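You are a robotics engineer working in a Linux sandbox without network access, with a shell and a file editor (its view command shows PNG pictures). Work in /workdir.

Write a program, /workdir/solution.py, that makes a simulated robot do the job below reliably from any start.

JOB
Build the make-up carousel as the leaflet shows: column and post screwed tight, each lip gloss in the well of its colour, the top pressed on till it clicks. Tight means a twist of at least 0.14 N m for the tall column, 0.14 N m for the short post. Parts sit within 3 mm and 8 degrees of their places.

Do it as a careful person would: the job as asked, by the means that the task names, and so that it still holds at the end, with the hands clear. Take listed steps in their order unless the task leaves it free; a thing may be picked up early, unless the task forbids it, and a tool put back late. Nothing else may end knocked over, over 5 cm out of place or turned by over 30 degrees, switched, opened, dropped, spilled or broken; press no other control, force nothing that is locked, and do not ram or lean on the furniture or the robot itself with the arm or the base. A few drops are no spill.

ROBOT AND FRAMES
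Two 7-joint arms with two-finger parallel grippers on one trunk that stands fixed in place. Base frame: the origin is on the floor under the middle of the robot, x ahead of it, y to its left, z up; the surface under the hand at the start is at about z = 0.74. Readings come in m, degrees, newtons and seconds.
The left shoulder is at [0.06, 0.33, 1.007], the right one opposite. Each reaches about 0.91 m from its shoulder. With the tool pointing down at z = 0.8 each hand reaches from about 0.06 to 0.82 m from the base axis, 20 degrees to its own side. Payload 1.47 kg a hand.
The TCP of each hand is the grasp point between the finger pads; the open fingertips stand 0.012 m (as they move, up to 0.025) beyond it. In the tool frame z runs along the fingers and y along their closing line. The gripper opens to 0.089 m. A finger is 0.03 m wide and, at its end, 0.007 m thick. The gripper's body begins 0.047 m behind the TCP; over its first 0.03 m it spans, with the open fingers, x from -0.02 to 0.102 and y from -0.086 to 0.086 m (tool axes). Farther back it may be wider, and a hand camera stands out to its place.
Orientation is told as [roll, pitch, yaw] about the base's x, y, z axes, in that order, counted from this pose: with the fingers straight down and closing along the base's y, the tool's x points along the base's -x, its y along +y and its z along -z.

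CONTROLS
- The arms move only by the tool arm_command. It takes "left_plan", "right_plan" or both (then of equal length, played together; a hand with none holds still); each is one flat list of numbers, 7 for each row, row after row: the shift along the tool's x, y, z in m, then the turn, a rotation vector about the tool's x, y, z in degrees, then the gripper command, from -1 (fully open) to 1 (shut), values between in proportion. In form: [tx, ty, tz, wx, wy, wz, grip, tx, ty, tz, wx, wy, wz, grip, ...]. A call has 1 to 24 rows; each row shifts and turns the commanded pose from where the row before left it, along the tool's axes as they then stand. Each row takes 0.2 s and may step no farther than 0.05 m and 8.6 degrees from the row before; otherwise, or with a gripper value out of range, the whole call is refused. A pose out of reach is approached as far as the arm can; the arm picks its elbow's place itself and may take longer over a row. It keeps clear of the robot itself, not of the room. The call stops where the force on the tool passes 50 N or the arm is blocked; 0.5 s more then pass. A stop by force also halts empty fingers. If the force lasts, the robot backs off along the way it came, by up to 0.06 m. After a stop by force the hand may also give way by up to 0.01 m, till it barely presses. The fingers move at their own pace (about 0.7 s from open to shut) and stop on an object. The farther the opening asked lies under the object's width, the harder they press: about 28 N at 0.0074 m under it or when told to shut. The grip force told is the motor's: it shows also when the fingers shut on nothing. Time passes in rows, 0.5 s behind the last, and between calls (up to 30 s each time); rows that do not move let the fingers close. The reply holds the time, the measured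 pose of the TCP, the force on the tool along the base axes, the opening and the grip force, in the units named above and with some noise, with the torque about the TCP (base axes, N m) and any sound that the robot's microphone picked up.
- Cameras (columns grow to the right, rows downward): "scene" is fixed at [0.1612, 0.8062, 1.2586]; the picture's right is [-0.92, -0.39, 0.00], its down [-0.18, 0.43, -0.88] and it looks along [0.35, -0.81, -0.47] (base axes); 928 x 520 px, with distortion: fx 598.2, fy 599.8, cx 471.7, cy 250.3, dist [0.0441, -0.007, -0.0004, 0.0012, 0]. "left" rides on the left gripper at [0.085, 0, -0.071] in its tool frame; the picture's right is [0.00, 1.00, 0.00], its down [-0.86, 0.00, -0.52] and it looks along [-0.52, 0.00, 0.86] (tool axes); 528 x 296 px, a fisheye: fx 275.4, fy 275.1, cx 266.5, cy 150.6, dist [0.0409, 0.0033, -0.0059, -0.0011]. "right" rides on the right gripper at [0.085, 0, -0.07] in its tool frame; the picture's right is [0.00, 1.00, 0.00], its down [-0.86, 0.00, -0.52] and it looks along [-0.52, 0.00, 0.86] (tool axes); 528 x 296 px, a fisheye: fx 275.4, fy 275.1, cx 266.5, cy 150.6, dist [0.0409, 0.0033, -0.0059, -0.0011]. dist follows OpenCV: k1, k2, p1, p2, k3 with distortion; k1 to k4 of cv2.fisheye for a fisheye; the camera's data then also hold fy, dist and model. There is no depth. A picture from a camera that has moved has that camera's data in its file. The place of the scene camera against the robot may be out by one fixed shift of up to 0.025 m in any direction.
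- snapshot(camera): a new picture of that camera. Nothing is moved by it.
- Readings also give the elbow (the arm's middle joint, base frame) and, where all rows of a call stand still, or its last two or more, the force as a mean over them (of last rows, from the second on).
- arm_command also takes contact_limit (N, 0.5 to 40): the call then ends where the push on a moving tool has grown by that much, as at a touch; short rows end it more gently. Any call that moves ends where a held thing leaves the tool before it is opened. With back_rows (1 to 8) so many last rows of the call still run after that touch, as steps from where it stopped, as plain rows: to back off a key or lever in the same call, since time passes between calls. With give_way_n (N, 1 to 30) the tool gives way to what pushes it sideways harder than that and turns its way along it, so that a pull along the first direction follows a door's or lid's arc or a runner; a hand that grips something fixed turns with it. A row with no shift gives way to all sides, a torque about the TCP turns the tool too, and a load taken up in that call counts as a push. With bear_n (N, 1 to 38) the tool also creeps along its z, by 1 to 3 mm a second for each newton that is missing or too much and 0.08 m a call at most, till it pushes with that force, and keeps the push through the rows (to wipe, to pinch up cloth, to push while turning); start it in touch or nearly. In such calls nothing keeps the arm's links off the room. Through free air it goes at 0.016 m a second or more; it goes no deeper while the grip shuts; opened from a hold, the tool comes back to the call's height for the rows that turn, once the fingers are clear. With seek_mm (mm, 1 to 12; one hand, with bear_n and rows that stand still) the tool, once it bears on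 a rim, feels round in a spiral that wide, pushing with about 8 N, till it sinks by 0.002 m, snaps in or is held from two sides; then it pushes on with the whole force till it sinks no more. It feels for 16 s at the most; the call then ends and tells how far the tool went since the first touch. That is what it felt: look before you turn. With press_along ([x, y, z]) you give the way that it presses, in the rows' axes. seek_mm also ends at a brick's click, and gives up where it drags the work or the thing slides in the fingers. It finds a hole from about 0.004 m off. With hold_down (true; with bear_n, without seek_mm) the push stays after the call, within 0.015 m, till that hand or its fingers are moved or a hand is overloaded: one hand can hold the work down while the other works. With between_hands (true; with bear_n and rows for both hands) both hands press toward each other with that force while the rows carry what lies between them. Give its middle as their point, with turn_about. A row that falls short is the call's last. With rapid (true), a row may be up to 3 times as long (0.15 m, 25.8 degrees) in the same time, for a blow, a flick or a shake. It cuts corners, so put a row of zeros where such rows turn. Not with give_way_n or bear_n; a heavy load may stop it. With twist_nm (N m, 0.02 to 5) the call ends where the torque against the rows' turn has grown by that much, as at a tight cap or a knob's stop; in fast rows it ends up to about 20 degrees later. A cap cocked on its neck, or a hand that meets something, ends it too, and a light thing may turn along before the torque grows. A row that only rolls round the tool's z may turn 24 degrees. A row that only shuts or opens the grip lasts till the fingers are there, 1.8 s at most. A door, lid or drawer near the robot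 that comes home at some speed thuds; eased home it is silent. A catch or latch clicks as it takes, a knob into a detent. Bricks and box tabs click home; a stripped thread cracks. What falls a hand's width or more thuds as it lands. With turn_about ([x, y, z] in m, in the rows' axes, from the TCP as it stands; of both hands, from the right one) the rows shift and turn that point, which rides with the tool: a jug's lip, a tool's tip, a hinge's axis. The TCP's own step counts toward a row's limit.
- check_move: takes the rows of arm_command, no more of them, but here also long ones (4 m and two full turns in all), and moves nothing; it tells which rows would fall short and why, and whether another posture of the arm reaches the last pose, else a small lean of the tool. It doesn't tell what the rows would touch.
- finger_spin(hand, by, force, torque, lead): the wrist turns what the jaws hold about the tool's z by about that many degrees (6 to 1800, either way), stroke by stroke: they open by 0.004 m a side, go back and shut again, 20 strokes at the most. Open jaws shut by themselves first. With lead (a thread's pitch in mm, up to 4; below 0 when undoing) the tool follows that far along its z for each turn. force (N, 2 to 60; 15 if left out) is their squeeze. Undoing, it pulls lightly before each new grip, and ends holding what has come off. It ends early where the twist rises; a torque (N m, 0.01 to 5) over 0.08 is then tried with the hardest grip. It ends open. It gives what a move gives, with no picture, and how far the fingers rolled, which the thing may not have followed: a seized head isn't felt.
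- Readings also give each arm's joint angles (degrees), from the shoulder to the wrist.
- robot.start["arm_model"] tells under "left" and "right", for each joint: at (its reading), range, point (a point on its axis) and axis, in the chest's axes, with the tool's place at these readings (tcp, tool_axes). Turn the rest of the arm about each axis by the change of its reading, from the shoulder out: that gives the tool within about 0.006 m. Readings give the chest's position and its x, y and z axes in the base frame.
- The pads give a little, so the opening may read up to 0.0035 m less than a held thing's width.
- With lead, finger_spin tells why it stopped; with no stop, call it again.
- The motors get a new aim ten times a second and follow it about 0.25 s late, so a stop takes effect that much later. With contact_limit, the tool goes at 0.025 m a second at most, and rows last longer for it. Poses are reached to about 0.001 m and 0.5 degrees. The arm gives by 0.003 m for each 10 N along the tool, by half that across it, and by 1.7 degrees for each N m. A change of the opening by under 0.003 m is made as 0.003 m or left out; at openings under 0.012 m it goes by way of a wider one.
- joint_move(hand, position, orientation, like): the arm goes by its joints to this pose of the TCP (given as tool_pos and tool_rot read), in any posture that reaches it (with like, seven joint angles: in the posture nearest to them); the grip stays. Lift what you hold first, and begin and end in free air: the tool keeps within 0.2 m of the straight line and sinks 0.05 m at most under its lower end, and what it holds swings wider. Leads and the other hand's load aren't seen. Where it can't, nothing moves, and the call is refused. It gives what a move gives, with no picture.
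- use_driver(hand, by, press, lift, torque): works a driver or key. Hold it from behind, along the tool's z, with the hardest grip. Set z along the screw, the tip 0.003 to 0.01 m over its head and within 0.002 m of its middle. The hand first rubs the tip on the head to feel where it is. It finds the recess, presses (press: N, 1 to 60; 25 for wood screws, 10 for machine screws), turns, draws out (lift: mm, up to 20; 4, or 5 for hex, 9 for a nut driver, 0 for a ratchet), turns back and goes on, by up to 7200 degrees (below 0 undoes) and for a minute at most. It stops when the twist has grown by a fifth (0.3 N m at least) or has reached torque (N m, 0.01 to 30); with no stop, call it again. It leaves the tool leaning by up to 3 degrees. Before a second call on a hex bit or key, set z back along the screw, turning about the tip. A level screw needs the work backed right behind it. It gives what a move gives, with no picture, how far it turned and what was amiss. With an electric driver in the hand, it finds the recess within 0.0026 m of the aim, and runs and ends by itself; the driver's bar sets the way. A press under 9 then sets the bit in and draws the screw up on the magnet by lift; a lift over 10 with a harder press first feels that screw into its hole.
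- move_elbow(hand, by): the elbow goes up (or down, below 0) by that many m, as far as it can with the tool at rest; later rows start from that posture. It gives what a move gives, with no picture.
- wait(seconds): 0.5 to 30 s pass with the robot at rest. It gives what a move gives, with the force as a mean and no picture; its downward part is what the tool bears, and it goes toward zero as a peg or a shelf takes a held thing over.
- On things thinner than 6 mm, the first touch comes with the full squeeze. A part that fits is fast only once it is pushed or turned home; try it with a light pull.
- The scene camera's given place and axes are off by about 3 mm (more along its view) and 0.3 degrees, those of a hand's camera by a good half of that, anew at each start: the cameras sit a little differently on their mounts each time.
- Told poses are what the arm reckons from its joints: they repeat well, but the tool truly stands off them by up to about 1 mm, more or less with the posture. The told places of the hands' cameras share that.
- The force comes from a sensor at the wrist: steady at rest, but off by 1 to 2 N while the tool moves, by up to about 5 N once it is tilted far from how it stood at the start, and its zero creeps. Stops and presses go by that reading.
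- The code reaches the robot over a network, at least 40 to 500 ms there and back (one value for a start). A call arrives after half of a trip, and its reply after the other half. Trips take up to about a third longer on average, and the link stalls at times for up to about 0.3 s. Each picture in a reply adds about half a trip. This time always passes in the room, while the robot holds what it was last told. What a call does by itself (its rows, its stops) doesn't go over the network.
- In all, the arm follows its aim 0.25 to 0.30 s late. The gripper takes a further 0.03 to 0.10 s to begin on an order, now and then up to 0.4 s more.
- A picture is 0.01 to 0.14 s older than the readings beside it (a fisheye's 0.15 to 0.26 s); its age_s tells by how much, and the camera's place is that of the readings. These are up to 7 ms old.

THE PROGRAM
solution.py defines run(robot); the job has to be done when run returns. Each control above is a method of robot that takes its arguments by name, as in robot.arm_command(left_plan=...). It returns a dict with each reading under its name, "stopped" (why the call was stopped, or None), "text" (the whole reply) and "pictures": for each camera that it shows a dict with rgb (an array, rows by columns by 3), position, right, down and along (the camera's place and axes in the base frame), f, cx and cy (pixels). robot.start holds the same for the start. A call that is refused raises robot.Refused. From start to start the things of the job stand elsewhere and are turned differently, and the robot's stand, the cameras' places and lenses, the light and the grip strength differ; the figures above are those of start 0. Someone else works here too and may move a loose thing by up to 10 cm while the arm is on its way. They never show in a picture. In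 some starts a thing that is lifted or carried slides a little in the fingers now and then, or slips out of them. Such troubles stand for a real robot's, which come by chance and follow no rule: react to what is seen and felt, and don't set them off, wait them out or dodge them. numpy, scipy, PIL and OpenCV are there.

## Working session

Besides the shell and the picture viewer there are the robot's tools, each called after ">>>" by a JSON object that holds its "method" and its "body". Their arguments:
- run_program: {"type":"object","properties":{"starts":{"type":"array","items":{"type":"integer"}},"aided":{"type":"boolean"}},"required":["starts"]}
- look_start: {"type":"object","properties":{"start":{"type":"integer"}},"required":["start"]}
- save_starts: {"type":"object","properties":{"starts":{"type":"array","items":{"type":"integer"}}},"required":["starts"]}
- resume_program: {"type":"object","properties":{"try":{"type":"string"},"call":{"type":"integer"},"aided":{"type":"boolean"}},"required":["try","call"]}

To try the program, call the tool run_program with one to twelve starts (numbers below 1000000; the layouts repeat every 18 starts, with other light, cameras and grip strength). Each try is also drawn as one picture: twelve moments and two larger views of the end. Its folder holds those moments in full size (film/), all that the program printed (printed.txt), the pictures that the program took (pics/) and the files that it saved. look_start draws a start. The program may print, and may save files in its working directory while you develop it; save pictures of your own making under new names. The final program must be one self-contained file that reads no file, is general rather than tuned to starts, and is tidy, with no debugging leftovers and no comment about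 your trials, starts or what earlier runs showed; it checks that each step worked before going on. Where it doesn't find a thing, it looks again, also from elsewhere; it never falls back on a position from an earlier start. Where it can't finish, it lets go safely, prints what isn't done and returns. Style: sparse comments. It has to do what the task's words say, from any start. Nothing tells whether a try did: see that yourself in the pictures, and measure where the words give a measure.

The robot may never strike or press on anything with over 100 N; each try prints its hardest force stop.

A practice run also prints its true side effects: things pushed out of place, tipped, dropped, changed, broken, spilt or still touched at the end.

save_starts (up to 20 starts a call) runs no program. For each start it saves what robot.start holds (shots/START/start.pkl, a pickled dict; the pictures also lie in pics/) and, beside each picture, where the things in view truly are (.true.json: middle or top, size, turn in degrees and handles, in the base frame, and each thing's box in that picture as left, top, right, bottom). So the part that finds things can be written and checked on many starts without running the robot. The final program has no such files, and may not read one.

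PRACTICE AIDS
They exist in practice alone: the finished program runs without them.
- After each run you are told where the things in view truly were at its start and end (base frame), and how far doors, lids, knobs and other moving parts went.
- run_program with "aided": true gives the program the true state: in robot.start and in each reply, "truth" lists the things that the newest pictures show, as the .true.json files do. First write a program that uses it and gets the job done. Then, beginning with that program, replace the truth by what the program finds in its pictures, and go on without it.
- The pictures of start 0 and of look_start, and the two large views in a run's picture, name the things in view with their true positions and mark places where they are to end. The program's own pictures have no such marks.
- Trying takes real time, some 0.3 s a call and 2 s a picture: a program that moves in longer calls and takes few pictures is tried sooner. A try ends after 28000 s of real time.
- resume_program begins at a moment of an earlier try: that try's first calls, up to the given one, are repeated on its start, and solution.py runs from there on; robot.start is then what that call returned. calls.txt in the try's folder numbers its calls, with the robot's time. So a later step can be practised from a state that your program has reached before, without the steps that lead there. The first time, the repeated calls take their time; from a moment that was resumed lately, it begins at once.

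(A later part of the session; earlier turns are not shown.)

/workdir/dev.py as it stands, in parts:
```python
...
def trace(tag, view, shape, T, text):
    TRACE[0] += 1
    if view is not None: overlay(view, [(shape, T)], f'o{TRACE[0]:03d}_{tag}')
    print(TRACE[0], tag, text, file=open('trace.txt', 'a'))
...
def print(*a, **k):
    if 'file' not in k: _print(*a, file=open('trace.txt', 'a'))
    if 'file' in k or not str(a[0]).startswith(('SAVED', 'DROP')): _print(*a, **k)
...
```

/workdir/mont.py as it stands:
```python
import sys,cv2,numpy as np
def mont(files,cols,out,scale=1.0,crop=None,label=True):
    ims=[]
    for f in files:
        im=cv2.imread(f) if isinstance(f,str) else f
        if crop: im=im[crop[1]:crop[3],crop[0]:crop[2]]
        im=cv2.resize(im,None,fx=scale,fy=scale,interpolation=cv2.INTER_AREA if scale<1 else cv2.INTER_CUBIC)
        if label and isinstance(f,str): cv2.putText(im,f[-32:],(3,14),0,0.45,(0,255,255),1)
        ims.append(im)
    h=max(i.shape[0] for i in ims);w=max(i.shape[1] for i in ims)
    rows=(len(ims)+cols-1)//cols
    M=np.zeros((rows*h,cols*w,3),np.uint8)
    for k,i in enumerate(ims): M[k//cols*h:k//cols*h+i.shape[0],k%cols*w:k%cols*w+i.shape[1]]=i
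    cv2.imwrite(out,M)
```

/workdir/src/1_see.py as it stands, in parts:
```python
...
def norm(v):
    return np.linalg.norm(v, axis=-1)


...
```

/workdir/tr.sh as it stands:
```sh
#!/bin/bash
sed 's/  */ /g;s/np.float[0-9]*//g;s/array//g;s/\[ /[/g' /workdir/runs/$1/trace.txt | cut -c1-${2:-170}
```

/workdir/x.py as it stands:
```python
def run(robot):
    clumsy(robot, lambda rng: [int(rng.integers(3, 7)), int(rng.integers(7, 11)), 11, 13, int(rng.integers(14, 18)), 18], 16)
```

```bash
cd /workdir; python3 -c "
from mont import *
import glob
f=[glob.glob(f'runs/042_start24/o{n:03d}_*.png')[0] for n in (188,190,195,241)]
mont(f,2,'v/a.png',1.5,(300,100,760,460))" || python3 -c "
from mont import *
import inspect;print(inspect.getsource(mont))"
```

```text
(no output)
```

View /workdir/v/a.png

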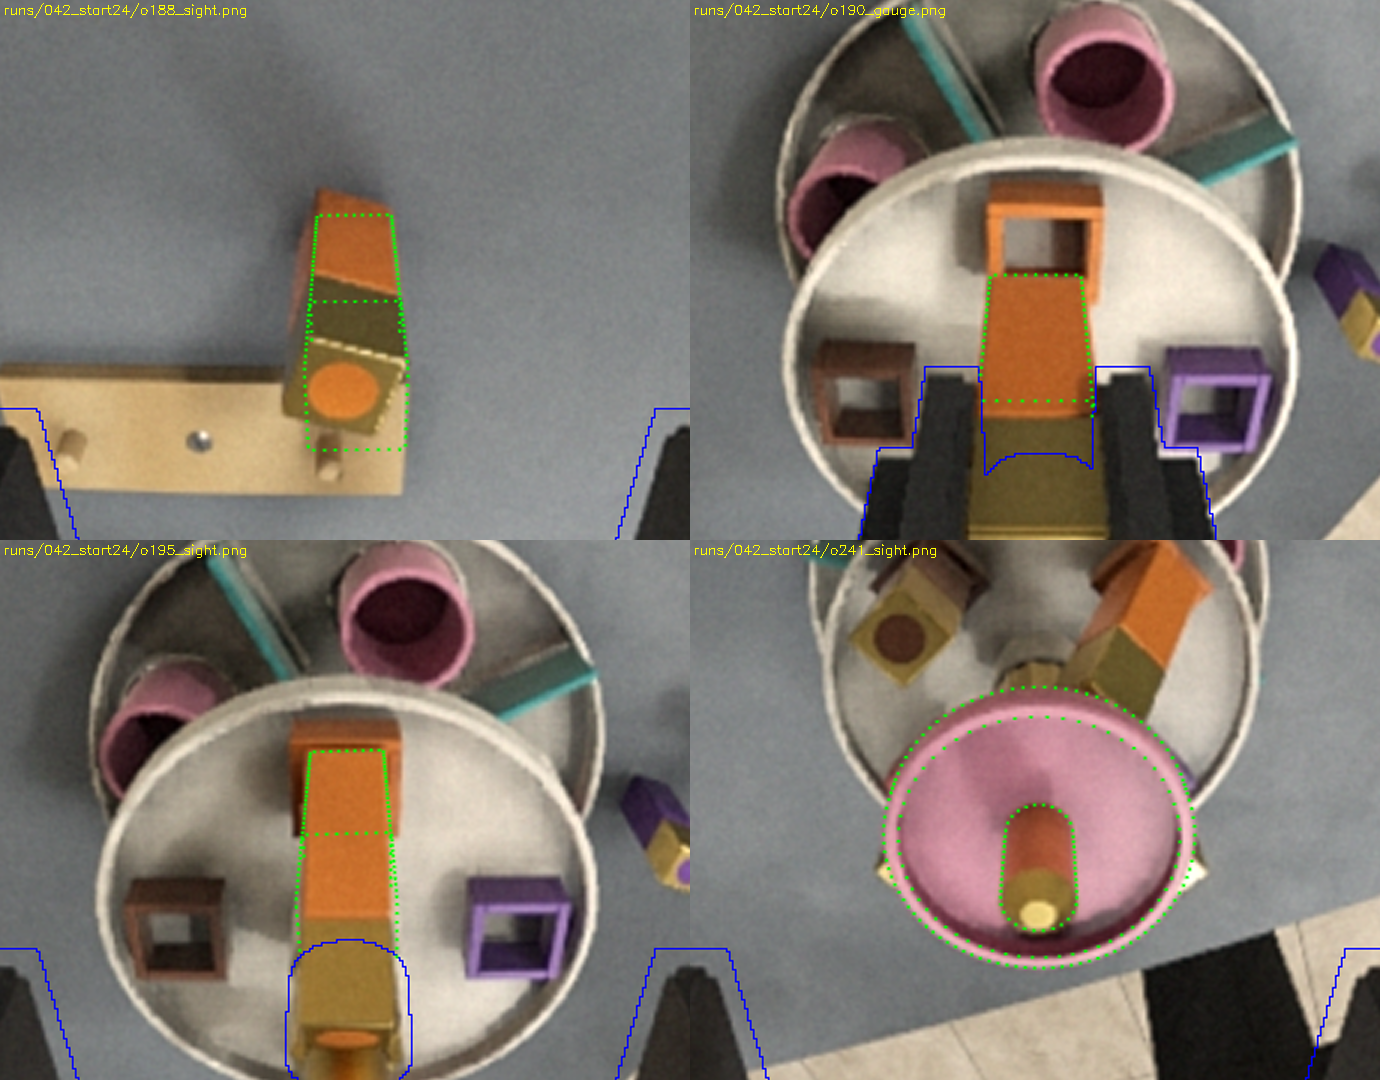

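```bash
cd /workdir
cat > t10.py <<'EOT'
import re,glob,collections,numpy as np
P=collections.defaultdict(list);C=collections.defaultdict(list);G=collections.defaultdict(list)
for f in sorted(glob.glob('runs/03[59]_*/trace.txt')+glob.glob('runs/042_*/trace.txt')):
    L=open(f).read().split('\n')
    for i,l in enumerate(L[:-1]):
        m=re.match(r'(\d+) sight (.*) (\d\.\d\d) \[(.*)\]',l)
        if m:
            k=m[2].split()[-1] if 'gloss' in m[2] else m[2]; v=np.array(m[4].split(),float); row=(float(m[3]),np.linalg.norm(v[:2]),abs(v[5]),f[5:-10]+':'+m[1])
            if L[i+1].startswith('SAVED') and 'trouble' not in L[i+1]: C[k].append(row)
            elif ' took ' in L[i+1]: P[k].append(row)
        m=re.match(r'(\d+) gauge (.*?) (\d\.\d\d) (\S+) (true \[(.*)\])?',l)
        if m and f[5:8]!='035': G[m[2].split()[-1]].append((float(m[3]),float(m[4]),np.array(m[6].split(),float) if m[6] else None,f[5:-10]+':'+m[1]))
for name,D in (('pick',P),('confirm',C)):
    print(name)
    for k,R in D.items():
        A=np.array([r[:3] for r in R]); print('  %-11s n%3d score'%(k,len(R)),np.percentile(A[:,0],[0,10,50]).round(2),'shift',np.percentile(A[:,1],[50,90,100]).round(1),'yaw',np.percentile(A[:,2],[50,90,100]).round(1), 'worst',R[A[:,0].argmin()][3],R[A[:,1].argmax()][3])
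print('gauge')
for k,R in G.items():
    t=np.array([r[2] for r in R if r[2] is not None]).reshape(-1,3)
    print('  ',k,len(R),'share',np.percentile([r[0] for r in R],[0,10,50]).round(2),'slide',np.percentile([r[1] for r in R],[0,10,50,90,100]).round(1),'true x',np.percentile(abs(t[:,0]),[50,90,100]).round(1) if len(t) else '',[(r[1],r[2],r[3]) for r in R if r[1]>2 or (r[2] is not None and abs(r[2]).max()>2)])
EOT
python3 t10.py | sed 's/array//g'
```

```text
pick
  foot        n 11 score [0.56 0.68 0.8 ] shift [2.6 4.3 4.6] yaw [0. 0. 0.] worst 039_start19:7 039_start18:11
  ring        n 27 score [0.95 0.96 1.  ] shift [2.1 4.5 5.1] yaw [0. 0. 0.] worst 042_start23:9 039_start18:16
  large deck  n 13 score [0.84 0.87 0.91] shift [0.3 1.1 1.2] yaw [0.  0.1 0.2] worst 042_start23:16 039_start15:22
  column      n 11 score [0.61 0.61 0.71] shift [2.4 4.5 4.8] yaw [0. 0. 0.] worst 039_start17:23 042_start23:29
  divider     n 51 score [0.54 0.57 0.7 ] shift [2.1 3.7 4.2] yaw [0.4 0.8 1.3] worst 039_start16:52 039_start17:39
  pot         n 43 score [0.69 0.89 0.92] shift [1.4 3.2 6.6] yaw [ 0.   0.1 10.9] worst 042_start21:99 042_start24:111
  small deck  n  7 score [0.63 0.65 0.67] shift [0.2 0.5 0.5] yaw [0.1 0.1 0.1] worst 039_start17:98 039_start16:103
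  post        n 20 score [0.56 0.63 0.73] shift [1.7 4.6 9.8] yaw [0.2 1.1 1.8] worst 042_start24:172 042_start24:153
  gloss       n 27 score [0.49 0.61 0.73] shift [2.6 3.9 6.2] yaw [ 1.6  7.2 30.2] worst 039_start19:146 042_start24:188
  top         n  9 score [0.91 0.92 0.93] shift [2.1 4.2 4.7] yaw [0. 0. 0.] worst 042_start24:219 039_start15:153
confirm
  foot        n 17 score [0.63 0.64 0.77] shift [1.1 1.4 1.6] yaw [0. 0. 0.] worst 035_start12:8 039_start18:14
  ring        n 29 score [0.7  0.74 0.77] shift [0.5 0.8 0.9] yaw [0. 0. 0.] worst 035_start12:16 039_start15:104
  large deck  n 17 score [0.74 0.78 0.89] shift [0.5 1.  1.1] yaw [0.2 0.3 0.6] worst 042_start20:25 042_start22:34
  column      n 17 score [0.57 0.62 0.76] shift [0.9 1.8 2.1] yaw [0. 0. 0.] worst 035_start13:36 042_start24:40
  divider     n 63 score [0.38 0.43 0.51] shift [2.3 4.1 4.9] yaw [0.3 0.9 1.2] worst 035_start9:65 039_start16:50
  pot         n 56 score [0.67 0.76 0.81] shift [0.9 1.4 1.7] yaw [0. 0. 0.] worst 035_start10:109 039_start15:73
  small deck  n 12 score [0.53 0.6  0.64] shift [0.7 1.1 1.3] yaw [0.2 0.3 0.3] worst 039_start16:109 039_start16:109
  post        n 12 score [0.42 0.6  0.74] shift [0.6 1.3 4.8] yaw [0. 0. 0.] worst 035_start10:164 035_start10:164
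  gloss       n 48 score [0.33 0.42 0.54] shift [1.1 3.3 5.6] yaw [ 0.7  7.5 16.5] worst 035_start9:166 042_start24:195
  top         n 12 score [0.84 0.89 0.92] shift [0.6 1.  1. ] yaw [0. 0. 0.] worst 042_start24:241 035_start13:215
gauge
   ring 17 share [0.94 0.96 0.99] slide [-1.8 -1.1 -0.6 -0.4 -0.1] true x [0.4 0.9 1.3] []
   deck 17 share [0.71 0.73 0.8 ] slide [-0.8 -0.3 -0.1  0.3  0.5] true x [0.4 0.9 0.9] []
   column 11 share [0.5  0.53 0.58] slide [-2.5 -1.7 -0.7 -0.2  1.1] true x  []
   divider 39 share [0.45 0.55 1.  ] slide [-1.7 -1.  -0.2  0.4  1.3] true x [1.  1.8 2.1] [(-0.1, ([ 2.1, -0.1, -0.5]), '039_start16:37')]
   pot 32 share [0.29 0.46 0.58] slide [-2.6 -1.8 -0.5  0.2  0.2] true x [0.3 0.8 1.7] []
   post 6 share [0.3  0.32 0.39] slide [-0.9 -0.9 -0.6 -0.2  0. ] true x  []
   gloss 24 share [0.23 0.35 0.65] slide [-4.8 -1.6 -0.7  0.3  7.5] true x [0.4 1.5 4.8] [(7.5, ([ 4.8,  0.1, -0.1]), '042_start24:190')]
   top 6 share [0.82 0.82 0.84] slide [-1.1 -1.  -0.8 -0.2  0.1] true x  []
```

```bash
cd /workdir; for s in 20 22; do echo == $s; ./tr.sh 042_start$s 200 | grep -v ' spin \| try \|SAVED\| home \|unwind' | awk '/DROP (ring|divider) d/{n++} n>=('$s'==20?2:1)' | head -44; done
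```

```text
== 20
DROP ring d 13 [526.6 -72.4 939.7 0.1 -0.1 23.6]
Trying again: dropped ring.
110 sight large deck 0.58 [-0.1 -0. 0. -0. -0. 0.7]
111 spot ring [(0.34, ([499., -739., 740., -0., 0., -0.])), (0.45, ([254.4, -103.4, 781.2, -0.5, -28.1, 2.2]))]
113 spot ring [(0.3, ([543.1, 292.6, 740. , 0. , 0. , -0. ])), (0.55, ([841.9, -8.1, 777.2, -7.7, 0.4, -0.3]))]
114 spot ring [(0.34, ([534.1, -544.2, 740. , 0. , -0. , -0. ])), (0.49, ([853.7, -3.5, 772.5, 7.7, -6.6, 0.1]))]
DROP found ring 0.77 [853.7 -3.5 772.5 7.7 -6.6 0.1] truth lip gloss [-171.1 -58.9 -5.9] tilt 0 vs 10
115 sight ring 0.29 [6.9 -1.7 -0.1 -0. -0. -0. ]
116 nogrip 0.0000
117 nopick False [-0.2 0.5 0.3 0. -0.1 0.1]
Trying again: the ring isn't where it should be.
119 spot ring [(0.41, ([836. , -289.1, 740. , 0. , 0. , 0. ])), (0.57, ([956.5, -148.7, 763.7, 7.1, -4.3, 0.7]))]
DROP found ring 0.77 [956.5 -148.7 763.7 7.1 -4.3 0.7] truth lip gloss [-195.2 -81.7 2.8] tilt 0 vs 8
120 blocked out of reach [724.5 -112.8 939. 179.9 0.1 -45. ] [956.2 -149.3 1017.4 180. 0. 90. ]
122 blocked out of reach [711. -283.5 1060.6 179.7 -0.1 66. ] [956.2 -149.3 1017.4 180. 0. 90. ]
124 blocked out of reach [710.1 -284.3 1061.3 179.8 -0.1 65.8] [956.2 -149.3 1017.4 180. 0. 90. ]
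Trying again: the right arm didn't get there.
126 blocked out of reach [708.5 -285.1 1061.6 -179.9 0.1 65.6] [956.2 -149.3 1017.4 180. 0. 90. ]
128 blocked out of reach [709.1 -284.1 1064. 179.6 0. 65.6] [956.2 -149.3 1017.4 180. 0. 90. ]
130 blocked out of reach [709.1 -284.5 1062.5 179.9 -0.2 65.4] [956.2 -149.3 1017.4 180. 0. 90. ]
Trying again: the right arm didn't get there.
132 blocked out of reach [708.6 -285.1 1062.1 -180. 0. 65.7] [956.2 -149.3 1017.4 180. 0. 90. ]
134 blocked out of reach [709. -285.9 1062.7 179.8 0.2 65.8] [956.2 -149.3 1017.4 180. 0. 90. ]
136 blocked out of reach [708.9 -285.2 1062.1 179.9 0.1 65.6] [956.2 -149.3 1017.4 180. 0. 90. ]
Trying again: the right arm didn't get there.
138 blocked out of reach [709.1 -285.1 1063.1 179.8 -0.1 65.6] [956.2 -149.3 1017.4 180. 0. 90. ]
140 blocked out of reach [709.5 -284.8 1061.9 179.9 -0.1 65.9] [956.2 -149.3 1017.4 180. 0. 90. ]
142 blocked out of reach [709.9 -284.3 1061. 179.9 -0.2 66.1] [956.2 -149.3 1017.4 180. 0. 90. ]
Trying again: the right arm didn't get there.
144 blocked out of reach [709.1 -285.1 1062.2 180. -0.3 65.7] [956.2 -149.3 1017.4 180. 0. 90. ]
146 blocked out of reach [709.2 -285.3 1062.3 179.9 -0.1 65.7] [956.2 -149.3 1017.4 180. 0. 90. ]
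148 blocked out of reach [709.3 -285.1 1063. 179.9 -0.2 65.7] [956.2 -149.3 1017.4 180. 0. 90. ]
Trying again: the right arm didn't get there.
150 blocked out of reach [709. -284.6 1062.4 179.8 0.1 65.5] [956.2 -149.3 1017.4 180. 0. 90. ]
152 blocked out of reach [709.3 -284.5 1062.2 179.9 -0.1 65.7] [956.2 -149.3 1017.4 180. 0. 90. ]
154 blocked out of reach [709.3 -284.9 1062.5 179.7 0.1 65.7] [956.2 -149.3 1017.4 180. 0. 90. ]
Trying again: the right arm didn't get there.
156 blocked out of reach [709.9 -284.2 1061.4 179.8 0. 65.8] [956.2 -149.3 1017.4 180. 0. 90. ]
158 blocked out of reach [708.8 -284.7 1062.5 179.9 -0.1 65.4] [956.2 -149.3 1017.4 180. 0. 90. ]
160 blocked out of reach [709.3 -284.9 1062. 179.9 0. 65.4] [956.2 -149.3 1017.4 180. 0. 90. ]
Trying again: the right arm didn't get there.
162 blocked out of reach [708.6 -284.6 1062.7 179.9 0. 65.7] [956.2 -149.3 1017.4 180. 0. 90. ]
164 blocked out of reach [708.6 -284.7 1063. 179.8 0.1 65.7] [956.2 -149.3 1017.4 180. 0. 90. ]
166 blocked out of reach [709.1 -285.1 1062.2 180. -0.2 65.9] [956.2 -149.3 1017.4 180. 0. 90. ]
== 22
DROP divider d 14 [453.1 -34.8 810.5 0.1 0. -31. ]
Trying again: dropped divider.
70 sight large deck 0.80 [-0.2 -0.9 -0. -0. -0. -0.3]
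71 spot divider [(0.91, ([481.4, -35.8, 779.2, 91.7, -2.1, 156.6]))]
DROP found divider 0.85 [481.4 -35.8 779.2 91.7 -2.1 156.6] truth divider [-0.1 0.6 -0.5] tilt 90 vs 92
72 drag [490.1 -15.6 805.6 180. 0. -45. ] [473.9 26.1 801.4 180. -0.3 -45.5] [2.2 -7.9 3.6] None
Trying again: the divider isn't where it should be.
73 sight large deck 0.17 [5.7 12.6 0. -0. 0. -0.4]
74 spot divider [(0.26, ([563.6, 16. , 740. , 0. , -0. , 60.8])), (0.83, ([487.9, 29.4, 778.5, -90.5, -2.3, 158.9]))]
DROP found divider 0.85 [487.9 29.4 778.5 -90.5 -2.3 158.9] truth divider [-0.9 -0.9 -0.3] tilt 90 vs 90
75 sight divider 0.85 [-0.8 -1.3 -0. 0. -0. -0.5]
76 nopick True [1.4 -0.5 22.4 -0.1 -0.3 0.4]
Trying again: the divider isn't where it should be.
77 sight large deck 0.11 [4.7 -1.3 0. -0. -0. -10.7]
78 spot divider [(0.39, ([464.1, 16.7, 740. , 0. , 0. , 69.6])), (0.69, ([495.5, 25.6, 779.3, -100.2, 0.4, 156.2]))]
DROP found divider 0.85 [495.5 25.6 779.3 -100.2 0.4 156.2] truth divider [0.2 2.2 2.6] tilt 90 vs 100
79 sight divider 0.82 [0.4 1.8 -0. 0. 0. -1.2]
80 nopick True [0.6 0.2 22.2 -0.1 -0.4 0.5]
Trying again: the divider isn't where it should be.
81 sight large deck 0.11 [4.1 10.1 -0. -0. -0. -1.9]
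82 spot divider [(0.32, ([430.1, -236.9, 741.5, 90. , 0. , 68.2])), (0.66, ([474.5, -13.6, 777.7, 87.7, 3.8, 157.7]))]
DROP found divider 0.85 [474.5 -13.6 777.7 87.7 3.8 157.7] truth divider [19.2 22.2 5.4] tilt 68 vs 88
83 sight divider 0.80 [-0.7 9.9 -0. -0. 0. -9.9]
Trying again: the divider has moved.
84 sight divider 0.62 [5.4 1.7 -0. 0. 0. 0.7]
85 nopick True [-0.1 0.5 17.6 -0.2 -0.5 -0.3]
Trying again: the divider isn't where it should be.
86 sight large deck 0.09 [2.9 -1.1 0. -0. 0. -13. ]
87 spot divider [(0.47, ([471.6, 27.4, 740. , -0. , -0. , 54.2])), (0.69, ([505.4, 35.2, 776.7, 86.8, -1.7, -36.8]))]
DROP found divider 0.85 [505.4 35.2 776.7 86.8 -1.7 -36.8] truth divider [1.8 -4.6 0.1] tilt 90 vs 87
88 sight divider 0.75 [5.6 -10.4 -0. 0. -0. -18. ]
Trying again: the divider has moved.
Trying again: the left arm didn't get there.
Trying again: the left arm didn't get there.
Trying again: the left arm didn't get there.
GAVE UP the left arm didn't get there
```

```bash
cd /workdir && wc -l src/* && cat final.sh full.sh res.sh build.sh
```

```text
  424 src/1_see.py
  333 src/2_find.py
  143 src/3_arm.py
  234 src/4_bench.py
  248 src/5_handle.py
  217 src/6_job.py
 1599 total
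#!/bin/bash
cd /workdir
cat src/[1-9]_*.py | grep -v '^ *\(trace\|save\|halt\)(' > solution.py && python3 -m py_compile solution.py && wc -l solution.py
#!/bin/bash
cat > /workdir/x.py <<EOT
def run(robot):
    b = Job(Spy(robot)); HALTS[0] = ${1:-1}
    try:
        b.prepare(); save(b, 0); b.build(); b.finish(); print('BUILT')
    except Halt: pass
    except Trouble as t: print('GAVE UP', t)
EOT
/workdir/build.sh dev.py x.py
#!/bin/bash
# res.sh RUN STATE HALTS : build a dev solution that resumes from a saved state; prints the call number
n=$(grep "SAVED $2 +" /workdir/runs/$1/trace.txt | tail -1 | awk '{print $4}')
cat > /workdir/x.py <<EOT
def run(robot):
    b = Job(Spy(robot, $n)); HALTS[0] = ${3:-1}; load(b, '$1/state_$2.pkl')
    try:
        ${4:-b.build()}
        b.finish(); print('BUILT')
    except Halt: pass
    except Trouble as t: print('GAVE UP', t)
EOT
/workdir/build.sh dev.py x.py; echo call $n; wc -l /workdir/runs/$1/calls.txt
#!/bin/bash
# ./build.sh [dev files...]
cd /workdir
cat src/[1-9]_*.py "$@" > solution.py && python3 -m py_compile solution.py && wc -l solution.py
```

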